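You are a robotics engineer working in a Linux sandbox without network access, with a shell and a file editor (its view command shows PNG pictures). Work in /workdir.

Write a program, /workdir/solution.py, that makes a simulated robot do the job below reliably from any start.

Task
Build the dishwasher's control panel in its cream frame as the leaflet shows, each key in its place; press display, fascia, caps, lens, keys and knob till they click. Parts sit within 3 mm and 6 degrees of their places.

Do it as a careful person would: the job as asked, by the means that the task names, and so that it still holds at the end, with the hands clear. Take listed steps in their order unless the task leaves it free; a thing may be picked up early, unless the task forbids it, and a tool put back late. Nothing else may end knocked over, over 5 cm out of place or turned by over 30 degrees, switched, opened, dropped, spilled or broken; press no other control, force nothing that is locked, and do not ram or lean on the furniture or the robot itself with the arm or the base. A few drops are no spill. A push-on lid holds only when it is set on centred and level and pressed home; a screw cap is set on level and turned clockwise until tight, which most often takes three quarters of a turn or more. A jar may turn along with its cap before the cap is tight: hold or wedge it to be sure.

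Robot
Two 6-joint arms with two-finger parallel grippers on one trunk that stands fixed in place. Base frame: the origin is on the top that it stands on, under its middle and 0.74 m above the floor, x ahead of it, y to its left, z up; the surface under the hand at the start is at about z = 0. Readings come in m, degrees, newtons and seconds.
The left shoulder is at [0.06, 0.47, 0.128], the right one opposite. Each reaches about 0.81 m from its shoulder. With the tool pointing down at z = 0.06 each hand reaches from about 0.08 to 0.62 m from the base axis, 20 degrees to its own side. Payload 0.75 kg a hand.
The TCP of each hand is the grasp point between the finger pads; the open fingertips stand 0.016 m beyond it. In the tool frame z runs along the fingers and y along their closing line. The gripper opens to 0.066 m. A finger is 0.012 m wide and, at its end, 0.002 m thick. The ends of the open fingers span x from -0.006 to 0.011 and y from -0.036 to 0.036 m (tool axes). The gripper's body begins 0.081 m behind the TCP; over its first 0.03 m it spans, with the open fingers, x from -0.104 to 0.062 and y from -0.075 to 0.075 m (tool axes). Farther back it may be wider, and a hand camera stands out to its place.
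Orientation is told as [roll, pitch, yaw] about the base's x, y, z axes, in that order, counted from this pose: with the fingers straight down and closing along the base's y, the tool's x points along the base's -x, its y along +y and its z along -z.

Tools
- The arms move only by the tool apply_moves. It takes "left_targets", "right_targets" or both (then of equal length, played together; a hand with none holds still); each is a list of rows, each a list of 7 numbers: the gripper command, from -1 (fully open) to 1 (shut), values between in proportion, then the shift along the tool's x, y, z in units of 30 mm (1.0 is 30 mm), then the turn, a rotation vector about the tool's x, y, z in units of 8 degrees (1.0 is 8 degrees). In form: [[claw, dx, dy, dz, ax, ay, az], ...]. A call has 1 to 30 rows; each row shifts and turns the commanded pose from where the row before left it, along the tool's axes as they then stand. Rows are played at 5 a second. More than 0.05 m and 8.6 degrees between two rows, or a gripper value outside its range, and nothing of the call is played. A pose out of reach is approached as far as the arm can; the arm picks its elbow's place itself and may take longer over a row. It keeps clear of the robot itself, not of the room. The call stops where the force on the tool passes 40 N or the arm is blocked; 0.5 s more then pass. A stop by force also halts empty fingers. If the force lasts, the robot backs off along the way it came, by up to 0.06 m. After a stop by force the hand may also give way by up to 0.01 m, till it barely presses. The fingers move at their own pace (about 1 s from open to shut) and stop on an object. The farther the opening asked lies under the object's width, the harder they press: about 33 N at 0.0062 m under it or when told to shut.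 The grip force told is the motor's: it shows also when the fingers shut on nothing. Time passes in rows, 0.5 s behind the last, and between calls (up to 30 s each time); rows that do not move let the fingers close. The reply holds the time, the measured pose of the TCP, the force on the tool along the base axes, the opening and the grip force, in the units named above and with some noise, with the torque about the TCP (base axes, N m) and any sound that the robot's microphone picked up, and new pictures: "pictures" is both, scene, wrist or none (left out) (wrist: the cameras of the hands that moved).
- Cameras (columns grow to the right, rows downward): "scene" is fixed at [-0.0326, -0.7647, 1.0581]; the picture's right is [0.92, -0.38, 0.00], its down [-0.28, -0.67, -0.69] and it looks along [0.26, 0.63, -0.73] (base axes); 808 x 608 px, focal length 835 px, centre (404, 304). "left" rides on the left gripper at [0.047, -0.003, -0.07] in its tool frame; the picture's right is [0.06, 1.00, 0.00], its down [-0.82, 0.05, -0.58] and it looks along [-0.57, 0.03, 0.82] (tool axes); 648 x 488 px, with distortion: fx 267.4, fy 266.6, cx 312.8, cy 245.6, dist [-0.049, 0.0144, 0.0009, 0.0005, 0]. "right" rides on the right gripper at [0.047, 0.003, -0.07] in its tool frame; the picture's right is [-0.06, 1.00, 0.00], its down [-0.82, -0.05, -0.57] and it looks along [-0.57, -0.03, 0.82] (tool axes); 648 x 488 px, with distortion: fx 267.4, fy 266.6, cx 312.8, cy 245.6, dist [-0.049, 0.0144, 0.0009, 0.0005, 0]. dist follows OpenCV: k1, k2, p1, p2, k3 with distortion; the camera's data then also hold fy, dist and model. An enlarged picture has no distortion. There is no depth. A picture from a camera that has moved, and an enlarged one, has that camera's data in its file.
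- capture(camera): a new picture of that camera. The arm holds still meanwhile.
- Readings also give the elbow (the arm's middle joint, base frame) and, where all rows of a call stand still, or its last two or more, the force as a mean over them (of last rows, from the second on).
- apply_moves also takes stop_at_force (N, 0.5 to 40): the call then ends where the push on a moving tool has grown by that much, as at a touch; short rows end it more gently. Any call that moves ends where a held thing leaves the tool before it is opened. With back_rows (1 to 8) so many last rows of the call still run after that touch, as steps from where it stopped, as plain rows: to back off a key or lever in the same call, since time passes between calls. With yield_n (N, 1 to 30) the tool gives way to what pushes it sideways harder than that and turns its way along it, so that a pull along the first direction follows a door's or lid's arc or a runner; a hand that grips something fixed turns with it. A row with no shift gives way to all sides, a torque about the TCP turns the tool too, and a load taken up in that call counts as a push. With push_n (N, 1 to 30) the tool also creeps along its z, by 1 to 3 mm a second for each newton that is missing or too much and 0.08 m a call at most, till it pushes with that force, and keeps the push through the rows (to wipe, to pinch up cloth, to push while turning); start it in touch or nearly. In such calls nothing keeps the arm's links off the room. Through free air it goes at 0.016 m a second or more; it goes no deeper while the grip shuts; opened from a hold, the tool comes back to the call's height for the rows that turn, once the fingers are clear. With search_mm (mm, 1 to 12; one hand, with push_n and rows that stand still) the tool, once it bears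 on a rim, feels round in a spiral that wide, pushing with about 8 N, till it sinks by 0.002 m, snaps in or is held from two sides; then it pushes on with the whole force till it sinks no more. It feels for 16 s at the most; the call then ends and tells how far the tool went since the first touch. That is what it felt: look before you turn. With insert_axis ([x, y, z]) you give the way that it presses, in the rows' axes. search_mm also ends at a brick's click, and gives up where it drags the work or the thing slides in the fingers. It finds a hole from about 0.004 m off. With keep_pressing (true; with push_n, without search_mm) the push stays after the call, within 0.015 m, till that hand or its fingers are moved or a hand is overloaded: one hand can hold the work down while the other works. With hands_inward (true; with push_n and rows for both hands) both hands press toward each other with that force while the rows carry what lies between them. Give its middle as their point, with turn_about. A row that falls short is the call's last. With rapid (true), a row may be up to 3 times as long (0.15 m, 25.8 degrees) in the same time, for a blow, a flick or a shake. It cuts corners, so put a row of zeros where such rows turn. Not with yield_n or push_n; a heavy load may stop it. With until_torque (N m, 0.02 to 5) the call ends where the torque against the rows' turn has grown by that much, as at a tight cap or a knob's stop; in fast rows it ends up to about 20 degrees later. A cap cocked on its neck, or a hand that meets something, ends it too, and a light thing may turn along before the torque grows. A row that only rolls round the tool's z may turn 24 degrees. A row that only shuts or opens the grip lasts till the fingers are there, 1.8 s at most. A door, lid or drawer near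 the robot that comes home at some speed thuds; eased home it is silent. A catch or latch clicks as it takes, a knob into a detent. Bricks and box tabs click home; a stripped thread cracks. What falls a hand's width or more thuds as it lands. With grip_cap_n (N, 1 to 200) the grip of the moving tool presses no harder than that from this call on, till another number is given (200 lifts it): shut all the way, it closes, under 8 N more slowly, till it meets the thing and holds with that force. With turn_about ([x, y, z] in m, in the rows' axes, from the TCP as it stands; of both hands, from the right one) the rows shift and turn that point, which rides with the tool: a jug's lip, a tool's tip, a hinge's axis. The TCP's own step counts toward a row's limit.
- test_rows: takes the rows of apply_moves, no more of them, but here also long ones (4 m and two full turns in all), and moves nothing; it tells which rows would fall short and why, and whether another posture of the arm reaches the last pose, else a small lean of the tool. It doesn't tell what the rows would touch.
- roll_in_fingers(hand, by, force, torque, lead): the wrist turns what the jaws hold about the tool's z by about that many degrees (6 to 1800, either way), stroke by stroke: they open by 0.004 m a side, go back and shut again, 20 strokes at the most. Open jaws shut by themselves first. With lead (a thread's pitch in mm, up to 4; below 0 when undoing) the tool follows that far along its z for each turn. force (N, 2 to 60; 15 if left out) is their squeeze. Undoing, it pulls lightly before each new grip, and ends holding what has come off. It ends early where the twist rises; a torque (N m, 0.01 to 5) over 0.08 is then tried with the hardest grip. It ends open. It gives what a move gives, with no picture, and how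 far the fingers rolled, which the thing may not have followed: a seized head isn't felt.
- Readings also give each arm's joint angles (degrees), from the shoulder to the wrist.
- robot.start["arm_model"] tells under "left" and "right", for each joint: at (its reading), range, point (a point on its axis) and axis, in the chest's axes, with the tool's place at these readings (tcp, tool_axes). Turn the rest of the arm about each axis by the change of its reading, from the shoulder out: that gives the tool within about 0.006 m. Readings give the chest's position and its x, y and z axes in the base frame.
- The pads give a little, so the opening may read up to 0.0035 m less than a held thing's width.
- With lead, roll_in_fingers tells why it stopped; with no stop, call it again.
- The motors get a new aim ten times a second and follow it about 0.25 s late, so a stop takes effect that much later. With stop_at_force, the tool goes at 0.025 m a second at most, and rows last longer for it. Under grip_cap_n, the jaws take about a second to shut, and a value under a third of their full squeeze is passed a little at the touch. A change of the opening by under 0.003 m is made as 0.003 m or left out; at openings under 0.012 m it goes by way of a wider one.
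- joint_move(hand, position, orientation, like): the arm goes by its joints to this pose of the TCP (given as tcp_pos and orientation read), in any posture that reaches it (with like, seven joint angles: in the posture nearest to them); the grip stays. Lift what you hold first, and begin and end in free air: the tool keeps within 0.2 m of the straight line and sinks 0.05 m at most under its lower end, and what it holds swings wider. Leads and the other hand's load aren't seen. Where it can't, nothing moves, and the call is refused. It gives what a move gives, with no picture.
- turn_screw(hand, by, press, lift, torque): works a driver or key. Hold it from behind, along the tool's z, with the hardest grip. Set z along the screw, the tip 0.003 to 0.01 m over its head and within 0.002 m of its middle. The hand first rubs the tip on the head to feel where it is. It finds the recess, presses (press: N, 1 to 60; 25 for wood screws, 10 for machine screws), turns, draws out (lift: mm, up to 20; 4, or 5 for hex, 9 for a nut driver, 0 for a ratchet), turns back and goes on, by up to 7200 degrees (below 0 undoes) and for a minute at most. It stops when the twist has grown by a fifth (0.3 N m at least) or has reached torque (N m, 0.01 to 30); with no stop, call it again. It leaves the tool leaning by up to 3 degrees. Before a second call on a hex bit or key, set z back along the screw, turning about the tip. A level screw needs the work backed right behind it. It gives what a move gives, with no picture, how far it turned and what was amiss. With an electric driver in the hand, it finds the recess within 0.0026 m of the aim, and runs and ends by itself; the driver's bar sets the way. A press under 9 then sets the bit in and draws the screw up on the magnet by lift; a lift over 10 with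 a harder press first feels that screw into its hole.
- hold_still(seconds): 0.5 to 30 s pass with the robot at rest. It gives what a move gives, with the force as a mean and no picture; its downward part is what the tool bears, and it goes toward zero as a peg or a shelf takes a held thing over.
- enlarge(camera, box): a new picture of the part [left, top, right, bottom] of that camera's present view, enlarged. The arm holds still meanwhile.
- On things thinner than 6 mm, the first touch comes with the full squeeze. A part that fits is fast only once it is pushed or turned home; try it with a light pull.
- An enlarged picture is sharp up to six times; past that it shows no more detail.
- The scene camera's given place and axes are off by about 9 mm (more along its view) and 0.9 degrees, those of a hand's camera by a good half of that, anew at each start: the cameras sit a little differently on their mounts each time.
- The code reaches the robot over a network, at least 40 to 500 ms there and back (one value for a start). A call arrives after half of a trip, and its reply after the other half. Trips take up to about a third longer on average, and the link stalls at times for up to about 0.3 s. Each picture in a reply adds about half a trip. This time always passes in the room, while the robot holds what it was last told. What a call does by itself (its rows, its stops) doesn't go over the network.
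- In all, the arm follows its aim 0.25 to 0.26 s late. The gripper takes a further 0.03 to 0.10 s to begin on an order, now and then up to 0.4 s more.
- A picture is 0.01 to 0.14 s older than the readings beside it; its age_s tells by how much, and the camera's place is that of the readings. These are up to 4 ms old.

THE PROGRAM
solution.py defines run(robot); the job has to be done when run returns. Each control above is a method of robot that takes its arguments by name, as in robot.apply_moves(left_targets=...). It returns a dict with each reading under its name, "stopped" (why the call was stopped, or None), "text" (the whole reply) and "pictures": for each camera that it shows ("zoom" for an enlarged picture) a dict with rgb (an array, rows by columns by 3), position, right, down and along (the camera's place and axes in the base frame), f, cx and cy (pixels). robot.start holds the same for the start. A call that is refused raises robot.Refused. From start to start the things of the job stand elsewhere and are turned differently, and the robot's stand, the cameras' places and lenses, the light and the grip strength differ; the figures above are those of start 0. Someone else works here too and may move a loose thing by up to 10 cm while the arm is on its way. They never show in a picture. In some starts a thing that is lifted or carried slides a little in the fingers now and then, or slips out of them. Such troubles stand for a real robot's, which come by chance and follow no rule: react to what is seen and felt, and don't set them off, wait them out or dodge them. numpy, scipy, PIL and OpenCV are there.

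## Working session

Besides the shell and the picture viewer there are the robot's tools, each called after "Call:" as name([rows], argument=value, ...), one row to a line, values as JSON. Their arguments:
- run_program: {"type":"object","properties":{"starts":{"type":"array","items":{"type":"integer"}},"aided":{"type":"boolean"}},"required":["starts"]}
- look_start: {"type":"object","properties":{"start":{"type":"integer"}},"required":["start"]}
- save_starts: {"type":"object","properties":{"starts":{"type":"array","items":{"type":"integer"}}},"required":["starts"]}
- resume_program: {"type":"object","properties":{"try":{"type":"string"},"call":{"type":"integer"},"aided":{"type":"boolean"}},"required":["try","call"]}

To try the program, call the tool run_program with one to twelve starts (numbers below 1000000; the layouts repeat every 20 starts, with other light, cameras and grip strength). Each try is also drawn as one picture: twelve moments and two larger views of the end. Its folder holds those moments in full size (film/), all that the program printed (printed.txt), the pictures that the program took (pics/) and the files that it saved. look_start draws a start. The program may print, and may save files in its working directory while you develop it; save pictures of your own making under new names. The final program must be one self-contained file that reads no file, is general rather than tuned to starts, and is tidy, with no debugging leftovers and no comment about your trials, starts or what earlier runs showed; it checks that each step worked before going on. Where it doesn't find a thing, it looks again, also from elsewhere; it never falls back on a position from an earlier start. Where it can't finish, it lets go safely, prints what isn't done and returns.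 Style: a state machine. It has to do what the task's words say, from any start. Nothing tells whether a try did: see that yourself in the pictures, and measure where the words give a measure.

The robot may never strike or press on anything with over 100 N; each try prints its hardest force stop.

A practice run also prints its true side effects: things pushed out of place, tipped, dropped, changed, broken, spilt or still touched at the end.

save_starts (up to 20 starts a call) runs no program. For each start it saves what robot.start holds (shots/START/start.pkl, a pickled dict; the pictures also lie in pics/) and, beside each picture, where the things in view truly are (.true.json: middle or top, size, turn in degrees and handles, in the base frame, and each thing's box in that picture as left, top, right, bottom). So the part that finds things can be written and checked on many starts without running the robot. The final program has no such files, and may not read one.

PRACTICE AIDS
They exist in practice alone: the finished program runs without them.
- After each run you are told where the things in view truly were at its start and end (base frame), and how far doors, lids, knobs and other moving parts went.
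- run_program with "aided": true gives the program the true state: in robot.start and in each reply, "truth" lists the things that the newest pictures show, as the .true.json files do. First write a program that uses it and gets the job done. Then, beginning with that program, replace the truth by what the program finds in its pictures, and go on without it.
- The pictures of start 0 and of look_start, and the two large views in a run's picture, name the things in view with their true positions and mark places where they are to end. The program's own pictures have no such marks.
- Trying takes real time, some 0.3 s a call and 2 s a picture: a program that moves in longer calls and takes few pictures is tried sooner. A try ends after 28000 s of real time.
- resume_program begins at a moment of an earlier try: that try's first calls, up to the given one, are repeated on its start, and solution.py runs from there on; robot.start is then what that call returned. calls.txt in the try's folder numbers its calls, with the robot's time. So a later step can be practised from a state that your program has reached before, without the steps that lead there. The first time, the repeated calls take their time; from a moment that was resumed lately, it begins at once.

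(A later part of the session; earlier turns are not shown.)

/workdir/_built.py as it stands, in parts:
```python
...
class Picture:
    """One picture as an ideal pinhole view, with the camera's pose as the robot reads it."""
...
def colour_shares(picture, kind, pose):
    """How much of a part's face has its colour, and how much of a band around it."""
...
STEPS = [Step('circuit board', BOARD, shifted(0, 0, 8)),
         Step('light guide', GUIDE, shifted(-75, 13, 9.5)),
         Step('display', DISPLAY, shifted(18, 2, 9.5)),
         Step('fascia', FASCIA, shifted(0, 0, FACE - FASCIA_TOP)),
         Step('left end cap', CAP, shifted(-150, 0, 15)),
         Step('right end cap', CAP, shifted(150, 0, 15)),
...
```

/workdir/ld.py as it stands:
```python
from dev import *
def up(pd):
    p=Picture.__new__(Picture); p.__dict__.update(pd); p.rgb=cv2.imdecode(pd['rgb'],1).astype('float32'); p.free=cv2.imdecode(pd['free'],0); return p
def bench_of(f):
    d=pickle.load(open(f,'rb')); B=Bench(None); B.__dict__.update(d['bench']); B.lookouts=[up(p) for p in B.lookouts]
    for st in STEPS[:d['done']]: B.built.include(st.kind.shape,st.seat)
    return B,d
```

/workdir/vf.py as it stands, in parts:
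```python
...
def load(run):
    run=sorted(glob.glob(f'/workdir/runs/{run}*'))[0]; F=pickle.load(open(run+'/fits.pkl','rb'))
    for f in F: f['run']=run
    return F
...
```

Call:
run_program(starts=[200,201,202,203,204,205,206,207,208,209,210,211], aided=false)

```text
start 200: the program ran to its end; ended at 1017 s after 620 calls; force stops 0; side effects: none; picture: runs/026_start200/film.png
truly, at the start (base frame, m): circuit board middle [0.408, 0.305, 0.05], turned -90.0 degrees; light guide middle [0.323, 0.43, 0.028], turned -90.0 degrees; dial ring middle [0.485, -0.115, 0.025], turned -90.0 degrees; display module middle [0.323, 0.32, 0.028], turned -90.0 degrees; panel fascia middle [0.408, -0.135, 0.032], turned -90.0 degrees; end cap middle [0.408, 0.48, 0.031], turned -90.0 degrees; end cap middle [0.408, -0.31, 0.031], turned -90.0 degrees; display lens middle [0.481, 0.385, 0.027], turned -90.0 degrees; power key middle [0.323, -0.27, 0.029], turned -90.0 degrees; option key middle [0.323, -0.12, 0.029], turned -90.0 degrees; option key middle [0.323, -0.22, 0.029], turned -90.0 degrees; option key middle [0.323, -0.32, 0.029], turned -90.0 degrees; start key middle [0.323, -0.17, 0.029], turned -90.0 degrees; programme knob middle [0.485, -0.205, 0.031], turned -90.0 degrees; panel frame middle [0.278, 0.085, 0.033], turned -90.0 degrees; panel kit board middle [0.363, 0.085, 0.016], turned -90.0 degrees
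truly, at the end (base frame, m): circuit board middle [0.277, 0.084, 0.05], turned -90.0 degrees; dial ring middle [0.278, -0.026, 0.057], turned -90.0 degrees; panel fascia middle [0.277, 0.084, 0.049], turned -90.0 degrees; end cap middle [0.277, 0.235, 0.046], turned -90.0 degrees; end cap middle [0.277, -0.066, 0.046], turned -91.0 degrees; display lens middle [0.279, 0.067, 0.052], turned -90.0 degrees; power key middle [0.268, 0.203, 0.054], turned -90.0 degrees; option key middle [0.268, 0.172, 0.054], turned -90.0 degrees; option key middle [0.268, 0.146, 0.054], turned -90.0 degrees; option key middle [0.268, 0.12, 0.054], turned -90.0 degrees; start key middle [0.269, 0.014, 0.054], turned -90.0 degrees; programme knob middle [0.277, -0.026, 0.07], turned -90.0 degrees; panel frame middle [0.277, 0.084, 0.033], turned -90.0 degrees; panel kit board middle [0.363, 0.085, 0.016], turned -90.0 degrees
lens: stopped in row 7 (left hand): the held thing left the tool
lens: the fingers do not feel it in its place
The panel is built.

start 201: the program ran to its end; ended at 892 s after 576 calls; force stops 0; side effects: none; picture: runs/026_start201/film.png
truly, at the start (base frame, m): circuit board middle [0.408, 0.255, 0.05], turned -90.0 degrees; light guide middle [0.323, 0.38, 0.028], turned -90.0 degrees; dial ring middle [0.485, -0.165, 0.025], turned -90.0 degrees; display module middle [0.323, 0.27, 0.028], turned -90.0 degrees; panel fascia middle [0.408, -0.185, 0.032], turned -90.0 degrees; end cap middle [0.408, 0.43, 0.031], turned -90.0 degrees; end cap middle [0.408, -0.36, 0.031], turned -90.0 degrees; display lens middle [0.481, 0.335, 0.027], turned -90.0 degrees; power key middle [0.323, -0.32, 0.029], turned -90.0 degrees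; option key middle [0.323, -0.17, 0.029], turned -90.0 degrees; option key middle [0.323, -0.27, 0.029], turned -90.0 degrees; option key middle [0.323, -0.37, 0.029], turned -90.0 degrees; start key middle [0.323, -0.22, 0.029], turned -90.0 degrees; programme knob middle [0.485, -0.255, 0.031], turned -90.0 degrees; panel frame middle [0.278, 0.035, 0.033], turned -90.0 degrees; panel kit board middle [0.363, 0.035, 0.016], turned -90.0 degrees
truly, at the end (base frame, m): circuit board middle [0.278, 0.034, 0.05], turned -90.0 degrees; dial ring middle [0.277, -0.076, 0.057], turned -89.0 degrees; panel fascia middle [0.278, 0.034, 0.049], turned -90.0 degrees; end cap middle [0.278, 0.185, 0.046], turned -90.0 degrees; end cap middle [0.277, -0.116, 0.046], turned -90.0 degrees; display lens middle [0.279, 0.016, 0.052], turned -90.0 degrees; power key middle [0.269, 0.153, 0.054], turned -90.0 degrees; option key middle [0.269, 0.122, 0.054], turned -90.0 degrees; option key middle [0.269, 0.096, 0.054], turned -90.0 degrees; option key middle [0.269, 0.07, 0.054], turned -90.0 degrees; start key middle [0.268, -0.036, 0.054], turned -90.0 degrees; programme knob middle [0.278, -0.076, 0.07], turned -90.0 degrees
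The panel is built.

start 202: the program ran to its end; ended at 914 s after 541 calls; force stops 0; side effects: none; picture: runs/026_start202/film.png
truly, at the start (base frame, m): circuit board middle [0.408, 0.205, 0.05], turned -90.0 degrees; light guide middle [0.323, 0.33, 0.028], turned -90.0 degrees; dial ring middle [0.485, -0.215, 0.025], turned -90.0 degrees; display module middle [0.323, 0.22, 0.028], turned -90.0 degrees; panel fascia middle [0.408, -0.235, 0.032], turned -90.0 degrees; end cap middle [0.408, 0.38, 0.031], turned -90.0 degrees; end cap middle [0.408, -0.41, 0.031], turned -90.0 degrees; display lens middle [0.481, 0.285, 0.027], turned -90.0 degrees; power key middle [0.323, -0.37, 0.029], turned -90.0 degrees; option key middle [0.323, -0.22, 0.029], turned -90.0 degrees; option key middle [0.323, -0.32, 0.029], turned -90.0 degrees; option key middle [0.323, -0.42, 0.029], turned -90.0 degrees; start key middle [0.323, -0.27, 0.029], turned -90.0 degrees; programme knob middle [0.485, -0.305, 0.031], turned -90.0 degrees; panel frame middle [0.278, -0.015, 0.033], turned -90.0 degrees; panel kit board middle [0.363, -0.015, 0.016], turned -90.0 degrees
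truly, at the end (base frame, m): circuit board middle [0.278, -0.016, 0.05], turned -90.0 degrees; dial ring middle [0.278, -0.127, 0.057], turned -89.0 degrees; panel fascia middle [0.277, -0.016, 0.049], turned -90.0 degrees; end cap middle [0.277, 0.134, 0.046], turned -90.0 degrees; end cap middle [0.277, -0.166, 0.046], turned -90.0 degrees; display lens middle [0.279, -0.034, 0.052], turned -90.0 degrees; power key middle [0.268, 0.103, 0.054], turned -90.0 degrees; option key middle [0.268, 0.072, 0.054], turned -90.0 degrees; option key middle [0.268, 0.046, 0.054], turned -90.0 degrees; option key middle [0.268, 0.02, 0.054], turned -90.0 degrees; start key middle [0.269, -0.086, 0.054], turned -90.0 degrees; programme knob middle [0.277, -0.126, 0.07], turned -90.0 degrees
The panel is built.

start 203: the program ran to its end; ended at 922 s after 575 calls; force stops 0; side effects: none; picture: runs/026_start203/film.png
truly, at the start (base frame, m): circuit board middle [0.408, 0.255, 0.05], turned -90.0 degrees; light guide middle [0.323, 0.38, 0.028], turned -90.0 degrees; dial ring middle [0.485, -0.165, 0.025], turned -90.0 degrees; display module middle [0.323, 0.27, 0.028], turned -90.0 degrees; panel fascia middle [0.408, -0.185, 0.032], turned -90.0 degrees; end cap middle [0.408, 0.43, 0.031], turned -90.0 degrees; end cap middle [0.408, -0.36, 0.031], turned -90.0 degrees; display lens middle [0.481, 0.335, 0.027], turned -90.0 degrees; power key middle [0.323, -0.32, 0.029], turned -90.0 degrees; option key middle [0.323, -0.17, 0.029], turned -90.0 degrees; option key middle [0.323, -0.27, 0.029], turned -90.0 degrees; option key middle [0.323, -0.37, 0.029], turned -90.0 degrees; start key middle [0.323, -0.22, 0.029], turned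 -90.0 degrees; programme knob middle [0.485, -0.255, 0.031], turned -90.0 degrees; panel frame middle [0.278, 0.035, 0.033], turned -90.0 degrees; panel kit board middle [0.363, 0.035, 0.016], turned -90.0 degrees
truly, at the end (base frame, m): circuit board middle [0.277, 0.034, 0.05], turned -90.0 degrees; dial ring middle [0.277, -0.076, 0.057], turned -90.0 degrees; panel fascia middle [0.278, 0.034, 0.049], turned -90.0 degrees; end cap middle [0.278, 0.185, 0.046], turned -90.0 degrees; end cap middle [0.277, -0.116, 0.046], turned -90.0 degrees; display lens middle [0.28, 0.016, 0.052], turned -91.0 degrees; power key middle [0.269, 0.153, 0.054], turned -90.0 degrees; option key middle [0.269, 0.122, 0.054], turned -90.0 degrees; option key middle [0.269, 0.096, 0.054], turned -90.0 degrees; option key middle [0.269, 0.07, 0.054], turned -91.0 degrees; start key middle [0.268, -0.036, 0.054], turned -90.0 degrees; programme knob middle [0.277, -0.076, 0.07], turned -90.0 degrees
right end cap: the part is not where it was seen
dial ring: it may have slid in the fingers
dial ring: it may have slid in the fingers
The panel is built.

start 204: the program ran to its end; ended at 990 s after 586 calls; force stops 0; side effects: none; picture: runs/026_start204/film.png
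truly, at the start (base frame, m): circuit board middle [0.408, 0.255, 0.05], turned -90.0 degrees; light guide middle [0.323, 0.38, 0.028], turned -90.0 degrees; dial ring middle [0.485, -0.165, 0.025], turned -90.0 degrees; display module middle [0.323, 0.27, 0.028], turned -90.0 degrees; panel fascia middle [0.408, -0.185, 0.032], turned -90.0 degrees; end cap middle [0.408, 0.43, 0.031], turned -90.0 degrees; end cap middle [0.408, -0.36, 0.031], turned -90.0 degrees; display lens middle [0.481, 0.335, 0.027], turned -90.0 degrees; power key middle [0.323, -0.32, 0.029], turned -90.0 degrees; option key middle [0.323, -0.17, 0.029], turned -90.0 degrees; option key middle [0.323, -0.27, 0.029], turned -90.0 degrees; option key middle [0.323, -0.37, 0.029], turned -90.0 degrees; start key middle [0.323, -0.22, 0.029], turned -90.0 degrees; programme knob middle [0.485, -0.255, 0.031], turned -90.0 degrees; panel frame middle [0.278, 0.035, 0.033], turned -90.0 degrees; panel kit board middle [0.363, 0.035, 0.016], turned -90.0 degrees
truly, at the end (base frame, m): circuit board middle [0.278, 0.034, 0.05], turned -90.0 degrees; dial ring middle [0.278, -0.076, 0.057], turned -90.0 degrees; panel fascia middle [0.278, 0.035, 0.049], turned -90.0 degrees; end cap middle [0.278, 0.185, 0.046], turned -89.0 degrees; end cap middle [0.278, -0.116, 0.046], turned -90.0 degrees; display lens middle [0.28, 0.017, 0.052], turned -90.0 degrees; power key middle [0.269, 0.154, 0.054], turned -90.0 degrees; option key middle [0.269, 0.123, 0.054], turned -90.0 degrees; option key middle [0.269, 0.097, 0.054], turned -91.0 degrees; option key middle [0.269, 0.071, 0.054], turned -90.0 degrees; start key middle [0.269, -0.035, 0.054], turned -90.0 degrees; programme knob middle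 [0.277, -0.076, 0.07], turned -90.0 degrees
On/Off key: the part is not where it was seen
The panel is built.

start 205: the program ran to its end; ended at 1162 s after 611 calls; force stops 0; side effects: none; picture: runs/026_start205/film.png
truly, at the start (base frame, m): circuit board middle [0.408, 0.305, 0.05], turned -90.0 degrees; light guide middle [0.323, 0.43, 0.028], turned -90.0 degrees; dial ring middle [0.485, -0.115, 0.025], turned -90.0 degrees; display module middle [0.323, 0.32, 0.028], turned -90.0 degrees; panel fascia middle [0.408, -0.135, 0.032], turned -90.0 degrees; end cap middle [0.408, 0.48, 0.031], turned -90.0 degrees; end cap middle [0.408, -0.31, 0.031], turned -90.0 degrees; display lens middle [0.481, 0.385, 0.027], turned -90.0 degrees; power key middle [0.323, -0.27, 0.029], turned -90.0 degrees; option key middle [0.323, -0.12, 0.029], turned -90.0 degrees; option key middle [0.323, -0.22, 0.029], turned -90.0 degrees; option key middle [0.323, -0.32, 0.029], turned -90.0 degrees; start key middle [0.323, -0.17, 0.029], turned -90.0 degrees; programme knob middle [0.485, -0.205, 0.031], turned -90.0 degrees; panel frame middle [0.278, 0.085, 0.033], turned -90.0 degrees; panel kit board middle [0.363, 0.085, 0.016], turned -90.0 degrees
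truly, at the end (base frame, m): circuit board middle [0.279, 0.085, 0.05], turned -90.0 degrees; dial ring middle [0.279, -0.026, 0.057], turned -90.0 degrees; panel fascia middle [0.278, 0.085, 0.049], turned -90.0 degrees; end cap middle [0.278, 0.235, 0.046], turned -90.0 degrees; end cap middle [0.279, -0.065, 0.046], turned -90.0 degrees; display lens middle [0.28, 0.067, 0.052], turned -90.0 degrees; power key middle [0.269, 0.204, 0.054], turned -90.0 degrees; option key middle [0.269, 0.173, 0.054], turned -90.0 degrees; option key middle [0.269, 0.147, 0.054], turned -90.0 degrees; option key middle [0.269, 0.121, 0.054], turned -90.0 degrees; start key middle [0.27, 0.015, 0.054], turned -90.0 degrees; programme knob middle [0.279, -0.025, 0.07], turned -90.0 degrees; panel frame middle [0.278, 0.085, 0.033], turned -90.0 degrees; panel kit board middle [0.363, 0.085, 0.016], turned -90.0 degrees
Dry key: something is in the way of the fingers
The panel is built.

start 206: the program ran to its end; ended at 943 s after 619 calls; force stops 0; side effects: none; picture: runs/026_start206/film.png
truly, at the start (base frame, m): circuit board middle [0.408, 0.255, 0.05], turned -90.0 degrees; light guide middle [0.323, 0.38, 0.028], turned -90.0 degrees; dial ring middle [0.485, -0.165, 0.025], turned -90.0 degrees; display module middle [0.323, 0.27, 0.028], turned -90.0 degrees; panel fascia middle [0.408, -0.185, 0.032], turned -90.0 degrees; end cap middle [0.408, 0.43, 0.031], turned -90.0 degrees; end cap middle [0.408, -0.36, 0.031], turned -90.0 degrees; display lens middle [0.481, 0.335, 0.027], turned -90.0 degrees; power key middle [0.323, -0.32, 0.029], turned -90.0 degrees; option key middle [0.323, -0.17, 0.029], turned -90.0 degrees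; option key middle [0.323, -0.27, 0.029], turned -90.0 degrees; option key middle [0.323, -0.37, 0.029], turned -90.0 degrees; start key middle [0.323, -0.22, 0.029], turned -90.0 degrees; programme knob middle [0.485, -0.255, 0.031], turned -90.0 degrees; panel frame middle [0.278, 0.035, 0.033], turned -90.0 degrees; panel kit board middle [0.363, 0.035, 0.016], turned -90.0 degrees
truly, at the end (base frame, m): circuit board middle [0.277, 0.034, 0.05], turned -90.0 degrees; dial ring middle [0.277, -0.076, 0.057], turned -90.0 degrees; panel fascia middle [0.277, 0.035, 0.049], turned -90.0 degrees; end cap middle [0.277, 0.185, 0.046], turned -90.0 degrees; end cap middle [0.277, -0.116, 0.046], turned -90.0 degrees; display lens middle [0.279, 0.017, 0.052], turned -90.0 degrees; power key middle [0.268, 0.154, 0.054], turned -90.0 degrees; option key middle [0.268, 0.123, 0.054], turned -90.0 degrees; option key middle [0.268, 0.097, 0.054], turned -90.0 degrees; option key middle [0.268, 0.071, 0.054], turned -90.0 degrees; start key middle [0.268, -0.035, 0.054], turned -90.0 degrees; programme knob middle [0.277, -0.076, 0.07], turned -90.0 degrees
circuit board: stopped in row 1 (left hand): the held thing left the tool
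dial ring: it may have slid in the fingers
The panel is built.

start 207: the program ran to its end; ended at 979 s after 619 calls; force stops 0; side effects: none; picture: runs/026_start207/film.png
truly, at the start (base frame, m): circuit board middle [0.408, 0.305, 0.05], turned -90.0 degrees; light guide middle [0.323, 0.43, 0.028], turned -90.0 degrees; dial ring middle [0.485, -0.115, 0.025], turned -90.0 degrees; display module middle [0.323, 0.32, 0.028], turned -90.0 degrees; panel fascia middle [0.408, -0.135, 0.032], turned -90.0 degrees; end cap middle [0.408, 0.48, 0.031], turned -90.0 degrees; end cap middle [0.408, -0.31, 0.031], turned -90.0 degrees; display lens middle [0.481, 0.385, 0.027], turned -90.0 degrees; power key middle [0.323, -0.27, 0.029], turned -90.0 degrees; option key middle [0.323, -0.12, 0.029], turned -90.0 degrees; option key middle [0.323, -0.22, 0.029], turned -90.0 degrees; option key middle [0.323, -0.32, 0.029], turned -90.0 degrees; start key middle [0.323, -0.17, 0.029], turned -90.0 degrees; programme knob middle [0.485, -0.205, 0.031], turned -90.0 degrees; panel frame middle [0.278, 0.085, 0.033], turned -90.0 degrees; panel kit board middle [0.363, 0.085, 0.016], turned -90.0 degrees
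truly, at the end (base frame, m): circuit board middle [0.278, 0.084, 0.05], turned -90.0 degrees; dial ring middle [0.278, -0.026, 0.057], turned -90.0 degrees; panel fascia middle [0.278, 0.085, 0.049], turned -90.0 degrees; end cap middle [0.278, 0.235, 0.046], turned -90.0 degrees; end cap middle [0.278, -0.066, 0.046], turned -90.0 degrees; display lens middle [0.28, 0.067, 0.052], turned -90.0 degrees; power key middle [0.269, 0.204, 0.054], turned -90.0 degrees; option key middle [0.269, 0.173, 0.054], turned -90.0 degrees; option key middle [0.269, 0.147, 0.054], turned -90.0 degrees; option key middle [0.269, 0.121, 0.054], turned -90.0 degrees; start key middle [0.269, 0.015, 0.054], turned -90.0 degrees; programme knob middle [0.278, -0.026, 0.07], turned -90.0 degrees; panel frame middle [0.278, 0.085, 0.033], turned -90.0 degrees; panel kit board middle [0.363, 0.085, 0.016], turned -90.0 degrees
The panel is built.

start 208: the program ran to its end; ended at 1107 s after 613 calls; force stops 0; side effects: none; picture: runs/026_start208/film.png
truly, at the start (base frame, m): circuit board middle [0.408, 0.305, 0.05], turned -90.0 degrees; light guide middle [0.323, 0.43, 0.028], turned -90.0 degrees; dial ring middle [0.485, -0.115, 0.025], turned -90.0 degrees; display module middle [0.323, 0.32, 0.028], turned -90.0 degrees; panel fascia middle [0.408, -0.135, 0.032], turned -90.0 degrees; end cap middle [0.408, 0.48, 0.031], turned -90.0 degrees; end cap middle [0.408, -0.31, 0.031], turned -90.0 degrees; display lens middle [0.481, 0.385, 0.027], turned -90.0 degrees; power key middle [0.323, -0.27, 0.029], turned -90.0 degrees; option key middle [0.323, -0.12, 0.029], turned -90.0 degrees; option key middle [0.323, -0.22, 0.029], turned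 -90.0 degrees; option key middle [0.323, -0.32, 0.029], turned -90.0 degrees; start key middle [0.323, -0.17, 0.029], turned -90.0 degrees; programme knob middle [0.485, -0.205, 0.031], turned -90.0 degrees; panel frame middle [0.278, 0.085, 0.033], turned -90.0 degrees; panel kit board middle [0.363, 0.085, 0.016], turned -90.0 degrees
truly, at the end (base frame, m): circuit board middle [0.278, 0.084, 0.05], turned -90.0 degrees; dial ring middle [0.278, -0.026, 0.057], turned -90.0 degrees; panel fascia middle [0.278, 0.085, 0.049], turned -90.0 degrees; end cap middle [0.278, 0.235, 0.046], turned -90.0 degrees; end cap middle [0.278, -0.066, 0.046], turned -90.0 degrees; display lens middle [0.28, 0.067, 0.052], turned -90.0 degrees; power key middle [0.269, 0.204, 0.054], turned -90.0 degrees; option key middle [0.269, 0.173, 0.054], turned -90.0 degrees; option key middle [0.269, 0.147, 0.054], turned -90.0 degrees; option key middle [0.269, 0.121, 0.054], turned -90.0 degrees; start key middle [0.269, 0.015, 0.054], turned -90.0 degrees; programme knob middle [0.277, -0.026, 0.07], turned -90.0 degrees; panel frame middle [0.278, 0.085, 0.033], turned -90.0 degrees; panel kit board middle [0.363, 0.085, 0.016], turned -90.0 degrees
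Delay key: the part is not where it was seen
The panel is built.

start 209: the program ran to its end; ended at 975 s after 606 calls; force stops 0; side effects: none; picture: runs/026_start209/film.png
truly, at the start (base frame, m): circuit board middle [0.408, 0.255, 0.05], turned -90.0 degrees; light guide middle [0.323, 0.38, 0.028], turned -90.0 degrees; dial ring middle [0.485, -0.165, 0.025], turned -90.0 degrees; display module middle [0.323, 0.27, 0.028], turned -90.0 degrees; panel fascia middle [0.408, -0.185, 0.032], turned -90.0 degrees; end cap middle [0.408, 0.43, 0.031], turned -90.0 degrees; end cap middle [0.408, -0.36, 0.031], turned -90.0 degrees; display lens middle [0.481, 0.335, 0.027], turned -90.0 degrees; power key middle [0.323, -0.32, 0.029], turned -90.0 degrees; option key middle [0.323, -0.17, 0.029], turned -90.0 degrees; option key middle [0.323, -0.27, 0.029], turned -90.0 degrees; option key middle [0.323, -0.37, 0.029], turned -90.0 degrees; start key middle [0.323, -0.22, 0.029], turned -90.0 degrees; programme knob middle [0.485, -0.255, 0.031], turned -90.0 degrees; panel frame middle [0.278, 0.035, 0.033], turned -90.0 degrees; panel kit board middle [0.363, 0.035, 0.016], turned -90.0 degrees
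truly, at the end (base frame, m): circuit board middle [0.278, 0.034, 0.05], turned -90.0 degrees; dial ring middle [0.277, -0.076, 0.057], turned -90.0 degrees; panel fascia middle [0.277, 0.034, 0.049], turned -90.0 degrees; end cap middle [0.277, 0.185, 0.046], turned -91.0 degrees; end cap middle [0.278, -0.116, 0.046], turned -90.0 degrees; display lens middle [0.279, 0.016, 0.052], turned -90.0 degrees; power key middle [0.269, 0.153, 0.054], turned -90.0 degrees; option key middle [0.269, 0.122, 0.054], turned -90.0 degrees; option key middle [0.269, 0.096, 0.054], turned -90.0 degrees; option key middle [0.269, 0.07, 0.054], turned -90.0 degrees; start key middle [0.268, -0.036, 0.054], turned -90.0 degrees; programme knob middle [0.278, -0.076, 0.07], turned -89.0 degrees
dial ring: it may have slid in the fingers
dial ring: it may have slid in the fingers
dial ring: it may have slid in the fingers
The panel is built.

start 210: the program ran to its end; ended at 851 s after 558 calls; force stops 0; side effects: none; picture: runs/026_start210/film.png
truly, at the start (base frame, m): circuit board middle [0.408, 0.205, 0.05], turned -90.0 degrees; light guide middle [0.323, 0.33, 0.028], turned -90.0 degrees; dial ring middle [0.485, -0.215, 0.025], turned -90.0 degrees; display module middle [0.323, 0.22, 0.028], turned -90.0 degrees; panel fascia middle [0.408, -0.235, 0.032], turned -90.0 degrees; end cap middle [0.408, 0.38, 0.031], turned -90.0 degrees; end cap middle [0.408, -0.41, 0.031], turned -90.0 degrees; display lens middle [0.481, 0.285, 0.027], turned -90.0 degrees; power key middle [0.323, -0.37, 0.029], turned -90.0 degrees; option key middle [0.323, -0.22, 0.029], turned -90.0 degrees; option key middle [0.323, -0.32, 0.029], turned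 -90.0 degrees; option key middle [0.323, -0.42, 0.029], turned -90.0 degrees; start key middle [0.323, -0.27, 0.029], turned -90.0 degrees; programme knob middle [0.485, -0.305, 0.031], turned -90.0 degrees; panel frame middle [0.278, -0.015, 0.033], turned -90.0 degrees; panel kit board middle [0.363, -0.015, 0.016], turned -90.0 degrees
truly, at the end (base frame, m): circuit board middle [0.277, -0.016, 0.05], turned -90.0 degrees; dial ring middle [0.277, -0.126, 0.057], turned -89.0 degrees; panel fascia middle [0.277, -0.015, 0.049], turned -90.0 degrees; end cap middle [0.277, 0.135, 0.046], turned -90.0 degrees; end cap middle [0.277, -0.166, 0.046], turned -90.0 degrees; display lens middle [0.279, -0.033, 0.052], turned -90.0 degrees; power key middle [0.268, 0.104, 0.054], turned -90.0 degrees; option key middle [0.268, 0.073, 0.054], turned -90.0 degrees; option key middle [0.268, 0.047, 0.054], turned -90.0 degrees; option key middle [0.268, 0.021, 0.054], turned -90.0 degrees; start key middle [0.268, -0.085, 0.054], turned -90.0 degrees; programme knob middle [0.277, -0.126, 0.07], turned -90.0 degrees
The panel is built.

start 211: the program ran to its end; ended at 887 s after 579 calls; force stops 0; side effects: none; picture: runs/026_start211/film.png
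truly, at the start (base frame, m): circuit board middle [0.408, 0.205, 0.05], turned -90.0 degrees; light guide middle [0.323, 0.33, 0.028], turned -90.0 degrees; dial ring middle [0.485, -0.215, 0.025], turned -90.0 degrees; display module middle [0.323, 0.22, 0.028], turned -90.0 degrees; panel fascia middle [0.408, -0.235, 0.032], turned -90.0 degrees; end cap middle [0.408, 0.38, 0.031], turned -90.0 degrees; end cap middle [0.408, -0.41, 0.031], turned -90.0 degrees; display lens middle [0.481, 0.285, 0.027], turned -90.0 degrees; power key middle [0.323, -0.37, 0.029], turned -90.0 degrees; option key middle [0.323, -0.22, 0.029], turned -90.0 degrees; option key middle [0.323, -0.32, 0.029], turned -90.0 degrees; option key middle [0.323, -0.42, 0.029], turned -90.0 degrees; start key middle [0.323, -0.27, 0.029], turned -90.0 degrees; programme knob middle [0.485, -0.305, 0.031], turned -90.0 degrees; panel frame middle [0.278, -0.015, 0.033], turned -90.0 degrees; panel kit board middle [0.363, -0.015, 0.016], turned -90.0 degrees
truly, at the end (base frame, m): circuit board middle [0.278, -0.015, 0.05], turned -90.0 degrees; dial ring middle [0.278, -0.125, 0.057], turned -90.0 degrees; panel fascia middle [0.278, -0.015, 0.049], turned -90.0 degrees; end cap middle [0.278, 0.136, 0.046], turned -90.0 degrees; end cap middle [0.278, -0.165, 0.046], turned -90.0 degrees; display lens middle [0.28, -0.033, 0.052], turned -90.0 degrees; power key middle [0.269, 0.104, 0.054], turned -90.0 degrees; option key middle [0.269, 0.073, 0.054], turned -90.0 degrees; option key middle [0.269, 0.047, 0.054], turned -90.0 degrees; option key middle [0.269, 0.021, 0.054], turned -90.0 degrees; start key middle [0.269, -0.085, 0.054], turned -90.0 degrees; programme knob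 middle [0.277, -0.125, 0.07], turned -90.0 degrees
light guide: it may have slid in the fingers
light guide: it may have slid in the fingers
light guide: it may have slid in the fingers
The panel is built.
```

View /workdir/runs/026_start200/film.png

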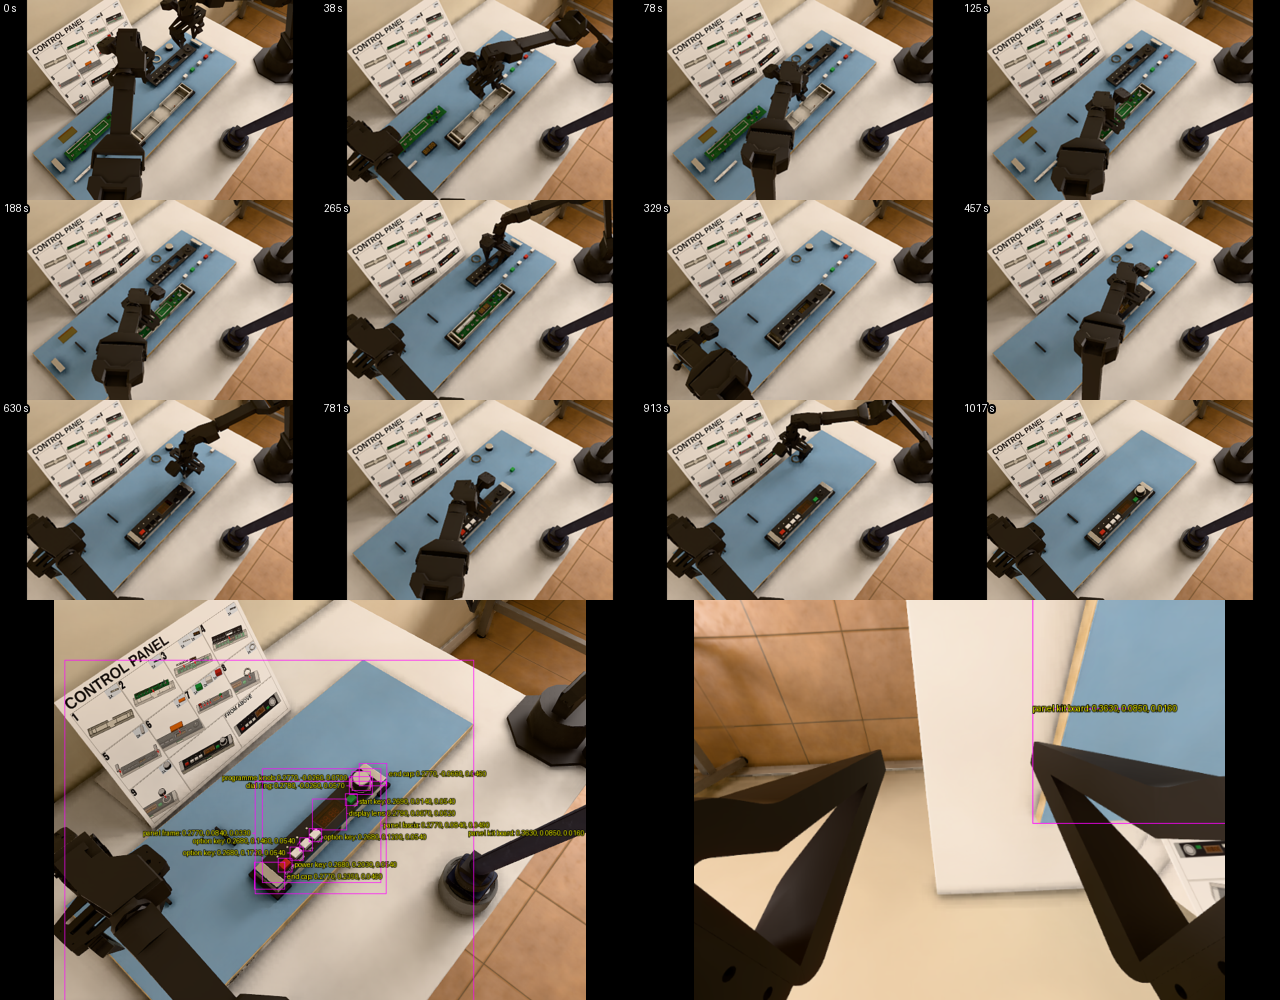

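```bash
cd /workdir && ls runs/026_start200 runs/026_start200/film | head -50; ls runs/026_start200/pics | wc -l; sed -n 1,5p runs/026_start200/calls.txt | cut -c1-200
```

```text
runs/026_start200:
calls.txt
film
film.png
pics
printed.txt
solution.py

runs/026_start200/film:
00_0s.png
01_38s.png
02_78s.png
03_125s.png
04_188s.png
05_265s.png
06_329s.png
07_457s.png
08_630s.png
09_781s.png
10_913s.png
11_1017s.png
298
1 4.2 s apply_moves
2 7.1 s apply_moves
3 8.5 s apply_moves
4 12.2 s apply_moves
5 12.3 s capture
```

```bash
cd /workdir && awk '$2>440 && $2<640' runs/026_start200/calls.txt | grep -v apply_moves | tr '\n' ';' | cut -c1-1500; echo; ls runs/026_start200/pics | grep png | tr '\n' ' ' | cut -c1-2600; cat mont.py
```

```text
255 445.8 s capture;256 446.0 s enlarge;261 453.2 s capture;262 453.4 s enlarge;274 469.7 s capture;275 469.9 s enlarge;277 474.7 s capture;278 474.9 s enlarge;280 484.3 s enlarge;285 491.1 s capture;286 491.3 s enlarge;288 494.1 s capture;289 494.3 s enlarge;291 496.3 s capture;292 496.5 s enlarge;304 512.5 s capture;305 512.9 s enlarge;317 539.3 s enlarge;330 566.1 s enlarge;340 583.1 s capture;341 583.3 s enlarge;343 586.3 s capture;344 586.5 s enlarge;346 588.5 s capture;347 588.8 s enlarge;354 597.7 s capture;355 597.9 s enlarge;365 620.5 s enlarge;

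000_left.png 000_right.png 000_scene.png 007_right.png 009_right.png 013_right.png 016_right.png 019_right.png 021_right.png 025_right.png 027_right.png 030_right.png 032_right.png 036_left.png 039_left.png 043_left.png 045_left.png 048_left.png 050_left.png 054_left.png 056_left.png 059_left.png 061_left.png 064_zoom.png 070_left.png 073_left.png 075_left.png 084_left.png 100_zoom.png 112_left.png 114_left.png 116_left.png 124_left.png 139_zoom.png 146_left.png 147_zoom.png 149_left.png 150_zoom.png 153_left.png 154_zoom.png 161_left.png 162_zoom.png 176_zoom.png 182_right.png 184_right.png 186_right.png 204_right.png 215_zoom.png 222_left.png 223_zoom.png 225_left.png 226_zoom.png 228_left.png 229_zoom.png 238_left.png 239_zoom.png 250_zoom.png 258_right.png 259_zoom.png 261_right.png 262_zoom.png 264_right.png 265_zoom.png 275_right.png 276_zoom.png 287_zoom.png 294_left.png 295_zoom.png 300_left.png 301_zoom.png 314_left.png 315_zoom.png 317_left.png 318_zoom.png 321_zoom.png 326_left.png 327_zoom.png 329_left.png 330_zoom.png 332_left.png 333_zoom.png 346_left.png 347_zoom.png 360_zoom.png 373_zoom.png 384_left.png 385_zoom.png 387_left.png 388_zoom.png 390_left.png 391_zoom.png 398_left.png 400_zoom.png 410_zoom.png 426_zoom.png 436_left.png 437_zoom.png 439_left.png 440_zoom.png 442_left.png 443_zoom.png 450_left.png 451_zoom.png 462_zoom.png 476_zoom.png 485_left.png 486_zoom.png 488_left.png 489_zoom.png 491_left.png 492_zoom.png 506_left.png 507_zoom.png 517_zoom.png 524_right.png 525_zoom.png 527_right.png 528_zoom.png 530_right.png 531_zoom.png 544_right.png 545_zoom.png 557_zoom.png 563_right.png 564_zoom.png 566_right.png 567_zoom.png 569_right.png 570_zoom.png 587_right.png 588_zoom.png 596_zoom.png 606_right.png 607_zoom.png 609_right.png 610_zoom.png 612_right.png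 613_zoom.png 622_right.png 623_zoom.png 643_zoom.png 650_right.png 651_zoom.png 653_right.png 654_zoom.png 656_right.png 657_zoom.png 664_right.png 665_zoom.png 
import sys
from PIL import Image
def mont(files,out,cols,w=None):
    ims=[Image.open(f).convert('RGB') for f in files]
    if w: ims=[i.resize((w,int(i.height*w/i.width)),Image.LANCZOS) for i in ims]
    W=max(i.width for i in ims);H=max(i.height for i in ims)
    rows=(len(ims)+cols-1)//cols
    M=Image.new('RGB',(W*cols,H*rows))
    for k,i in enumerate(ims): M.paste(i,((k%cols)*W,(k//cols)*H))
    M.save(out)
if __name__=='__main__':
    mont(sys.argv[4:],sys.argv[1],int(sys.argv[2]),int(sys.argv[3]) or None)
```

```bash
cd /workdir/runs/026_start200/pics && python3 /workdir/mont.py /workdir/v/a.png 4 380 287_zoom.png 295_zoom.png 300_left.png 301_zoom.png 314_left.png 315_zoom.png 318_zoom.png 321_zoom.png 327_zoom.png 330_zoom.png 333_zoom.png 347_zoom.png; cd /workdir; awk '{t=$2; if (p && t-p>12) print $1, p, t, $4; p=t}' runs/026_start205/calls.txt | tr '\n' ';'; echo; ls runs/026_start205/pics | grep png | tr '\n' ' ' | cut -c1200-2600
```

```text
png 406_zoom.png 416_left.png 417_zoom.png 429_zoom.png 444_zoom.png 454_left.png 455_zoom.png 457_left.png 458_zoom.png 461_zoom.png 468_left.png 469_zoom.png 471_left.png 472_zoom.png 474_left.png 475_zoom.png 482_left.png 483_zoom.png 494_zoom.png 497_zoom.png 512_zoom.png 523_left.png 524_zoom.png 526_left.png 527_zoom.png 529_left.png 530_zoom.png 538_left.png 539_zoom.png 551_zoom.png 558_right.png 559_zoom.png 561_right.png 562_zoom.png 565_right.png 566_zoom.png 573_right.png 574_zoom.png 583_zoom.png 594_right.png 596_zoom.png 598_right.png 599_zoom.png 601_right.png 602_zoom.png 609_right.png 610_zoom.png 634_zoom.png 644_right.png 645_zoom.png 647_right.png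 648_zoom.png 650_right.png 651_zoom.png 658_right.png 659_zoom.png 
```

View /workdir/v/a.png

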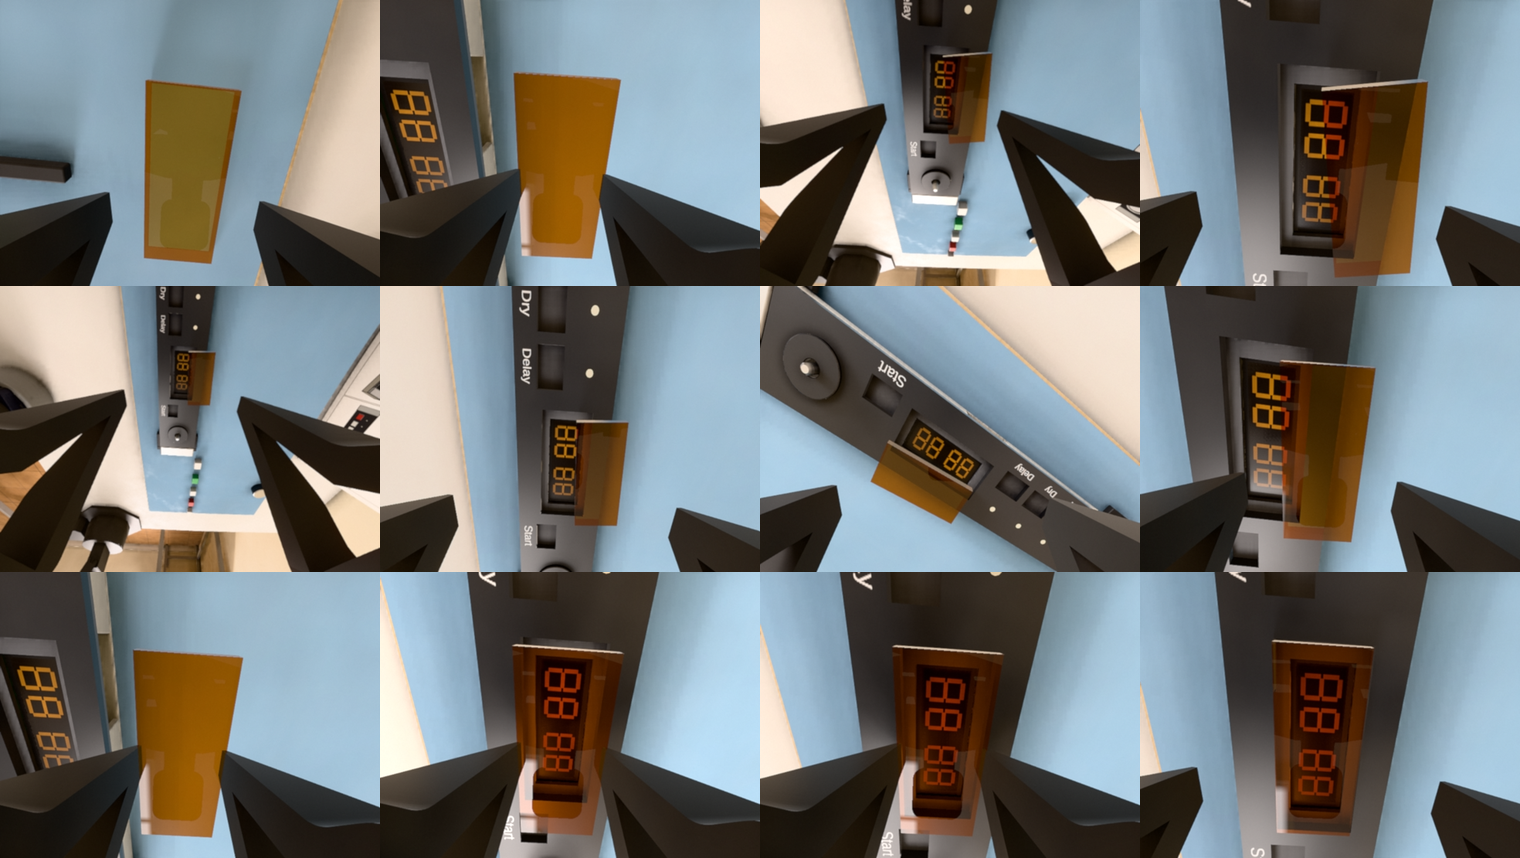

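```bash
cd /workdir/runs/026_start205/pics && ls | grep png | tr '\n' ' ' | cut -c900-1250; python3 /workdir/mont.py /workdir/v/a.png 4 380 379_zoom.png 429_zoom.png 444_zoom.png 455_zoom.png 458_zoom.png 461_zoom.png 469_zoom.png 494_zoom.png 2>/dev/null || python3 /workdir/mont.py /workdir/v/a.png 4 380 417_zoom.png 429_zoom.png 444_zoom.png 455_zoom.png 458_zoom.png 461_zoom.png 469_zoom.png 494_zoom.png; cd /workdir; cat > t37.py <<'E'
# colour share of the part in the check pictures
from ld import *
import collections
D=collections.defaultdict(list)
for f in sorted(sum((glob.glob(f'runs/{a}_*/fits.pkl') for a in sys.argv[1:]),[])):
    for F in pickle.load(open(f,'rb')):
        if F['state']=='check' and F['what']=='part':
            p=Picture.__new__(Picture); p.__dict__.update(F['pic']); p.rgb=cv2.imread(f[:-8]+'p%04d.jpg'%F['n'])[:,:,::-1].astype('float32')
            p.free=np.unpackbits(p.free)[:p.rgb.shape[0]*p.rgb.shape[1]].reshape(p.rgb.shape[:2]); k=STEPS[F['step']].kind
            D[k.name].append((round(colour_shares(p,k,F['pose'])[0],2),round(F['share'],2),f[5:16].replace('start',''),F['n']))
for k,v in D.items(): print(k,len(v),'median',np.median([a[0] for a in v]),sorted(v)[:6])
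E
python3 t37.py 020 021 024 025 | sed 's/np.float64//g'
```

```text
.png 299_left.png 300_zoom.png 302_left.png 303_zoom.png 310_left.png 311_zoom.png 323_zoom.png 338_zoom.png 347_left.png 348_zoom.png 350_left.png 351_zoom.png 353_left.png 354_zoom.png 362_left.png 363_zoom.png 373_zoom.png 388_zoom.png 399_left.png 400_zoom.png 402_left.png 403_zoom.png 405_left.png 406_zoom.png 416_left.png 417_zoom.png 429_zoom
circuit board 30 median 0.51 [((0.0), 0.4, '020_18', 59), ((0.41), 0.95, '021_21', 69), ((0.41), 0.98, '020_18', 92), ((0.41), (0.98), '025_45', 68), ((0.42), 0.99, '021_28', 67), ((0.44), 0.98, '021_25', 65)]
light guide 28 median 0.99 [((0.0), 0.9, '020_18', 119), ((0.0), 0.99, '020_17', 106), ((0.98), (1.0), '025_44', 147), ((0.99), 1.0, '021_20', 107), ((0.99), 1.0, '021_22', 105), ((0.99), 1.0, '021_24', 111)]
display 29 median 0.91 [((0.06), (0.94), '025_44', 177), ((0.07), (0.55), '025_47', 138), ((0.78), 0.99, '021_22', 213), ((0.79), 0.93, '021_22', 142), ((0.82), 0.96, '021_22', 155), ((0.85), (1.0), '024_39', 151)]
fascia 28 median 0.9 [((0.52), (0.43), '025_45', 177), ((0.55), (0.45), '025_46', 180), ((0.71), (0.88), '024_35', 176), ((0.74), 0.88, '021_28', 178), ((0.77), (0.86), '024_30', 177), ((0.8), 0.85, '021_27', 172)]
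end cap 52 median 1.0 [((0.6), (0.45), '025_46', 351), ((0.72), (0.98), '025_44', 339), ((0.77), (0.53), '025_46', 233), ((0.9), (0.39), '025_47', 253), ((0.91), (0.36), '025_45', 232), ((1.0), 0.73, '021_28', 261)]
lens 26 median 0.125 [((0.06), (0.99), '024_33', 309), ((0.07), (1.0), '024_39', 298), ((0.08), 0.97, '021_27', 276), ((0.08), 1.0, '021_26', 299), ((0.09), (0.96), '024_29', 315), ((0.09), 0.98, '021_22', 398)]
option key 61 median 1.0 [((1.0), 0.6, '021_21', 377), ((1.0), 0.69, '021_26', 437), ((1.0), 0.73, '021_25', 466), ((1.0), 0.75, '021_28', 402), ((1.0), 0.76, '021_22', 545), ((1.0), 0.77, '021_24', 443)]
start key 21 median 1.0 [((0.0), (1.0), '025_45', 680), ((1.0), 0.7, '021_26', 559), ((1.0), 0.71, '021_25', 560), ((1.0), 0.73, '021_22', 575), ((1.0), 0.75, '021_27', 529), ((1.0), 0.75, '021_28', 549)]
dial ring 21 median 1.0 [((0.88), (0.97), '024_35', 506), ((0.89), (1.0), '024_30', 497), ((0.9), (1.0), '024_36', 527), ((0.91), (0.98), '024_29', 574), ((0.92), 0.98, '021_28', 585), ((0.94), (0.95), '024_43', 558)]
knob 21 median 0.98 [((0.97), (0.35), '025_45', 821), ((0.97), 0.81, '021_28', 637), ((0.97), (0.83), '024_35', 549), ((0.97), (0.84), '024_36', 569), ((0.97), (0.85), '024_30', 539), ((0.98), 0.8, '021_27', 610)]
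power key 18 median 1.0 [((0.97), 0.88, '021_21', 326), ((1.0), 0.68, '021_27', 330), ((1.0), 0.8, '021_28', 349), ((1.0), 0.88, '021_22', 437), ((1.0), 0.94, '021_24', 357), ((1.0), (0.98), '024_29', 367)]
```

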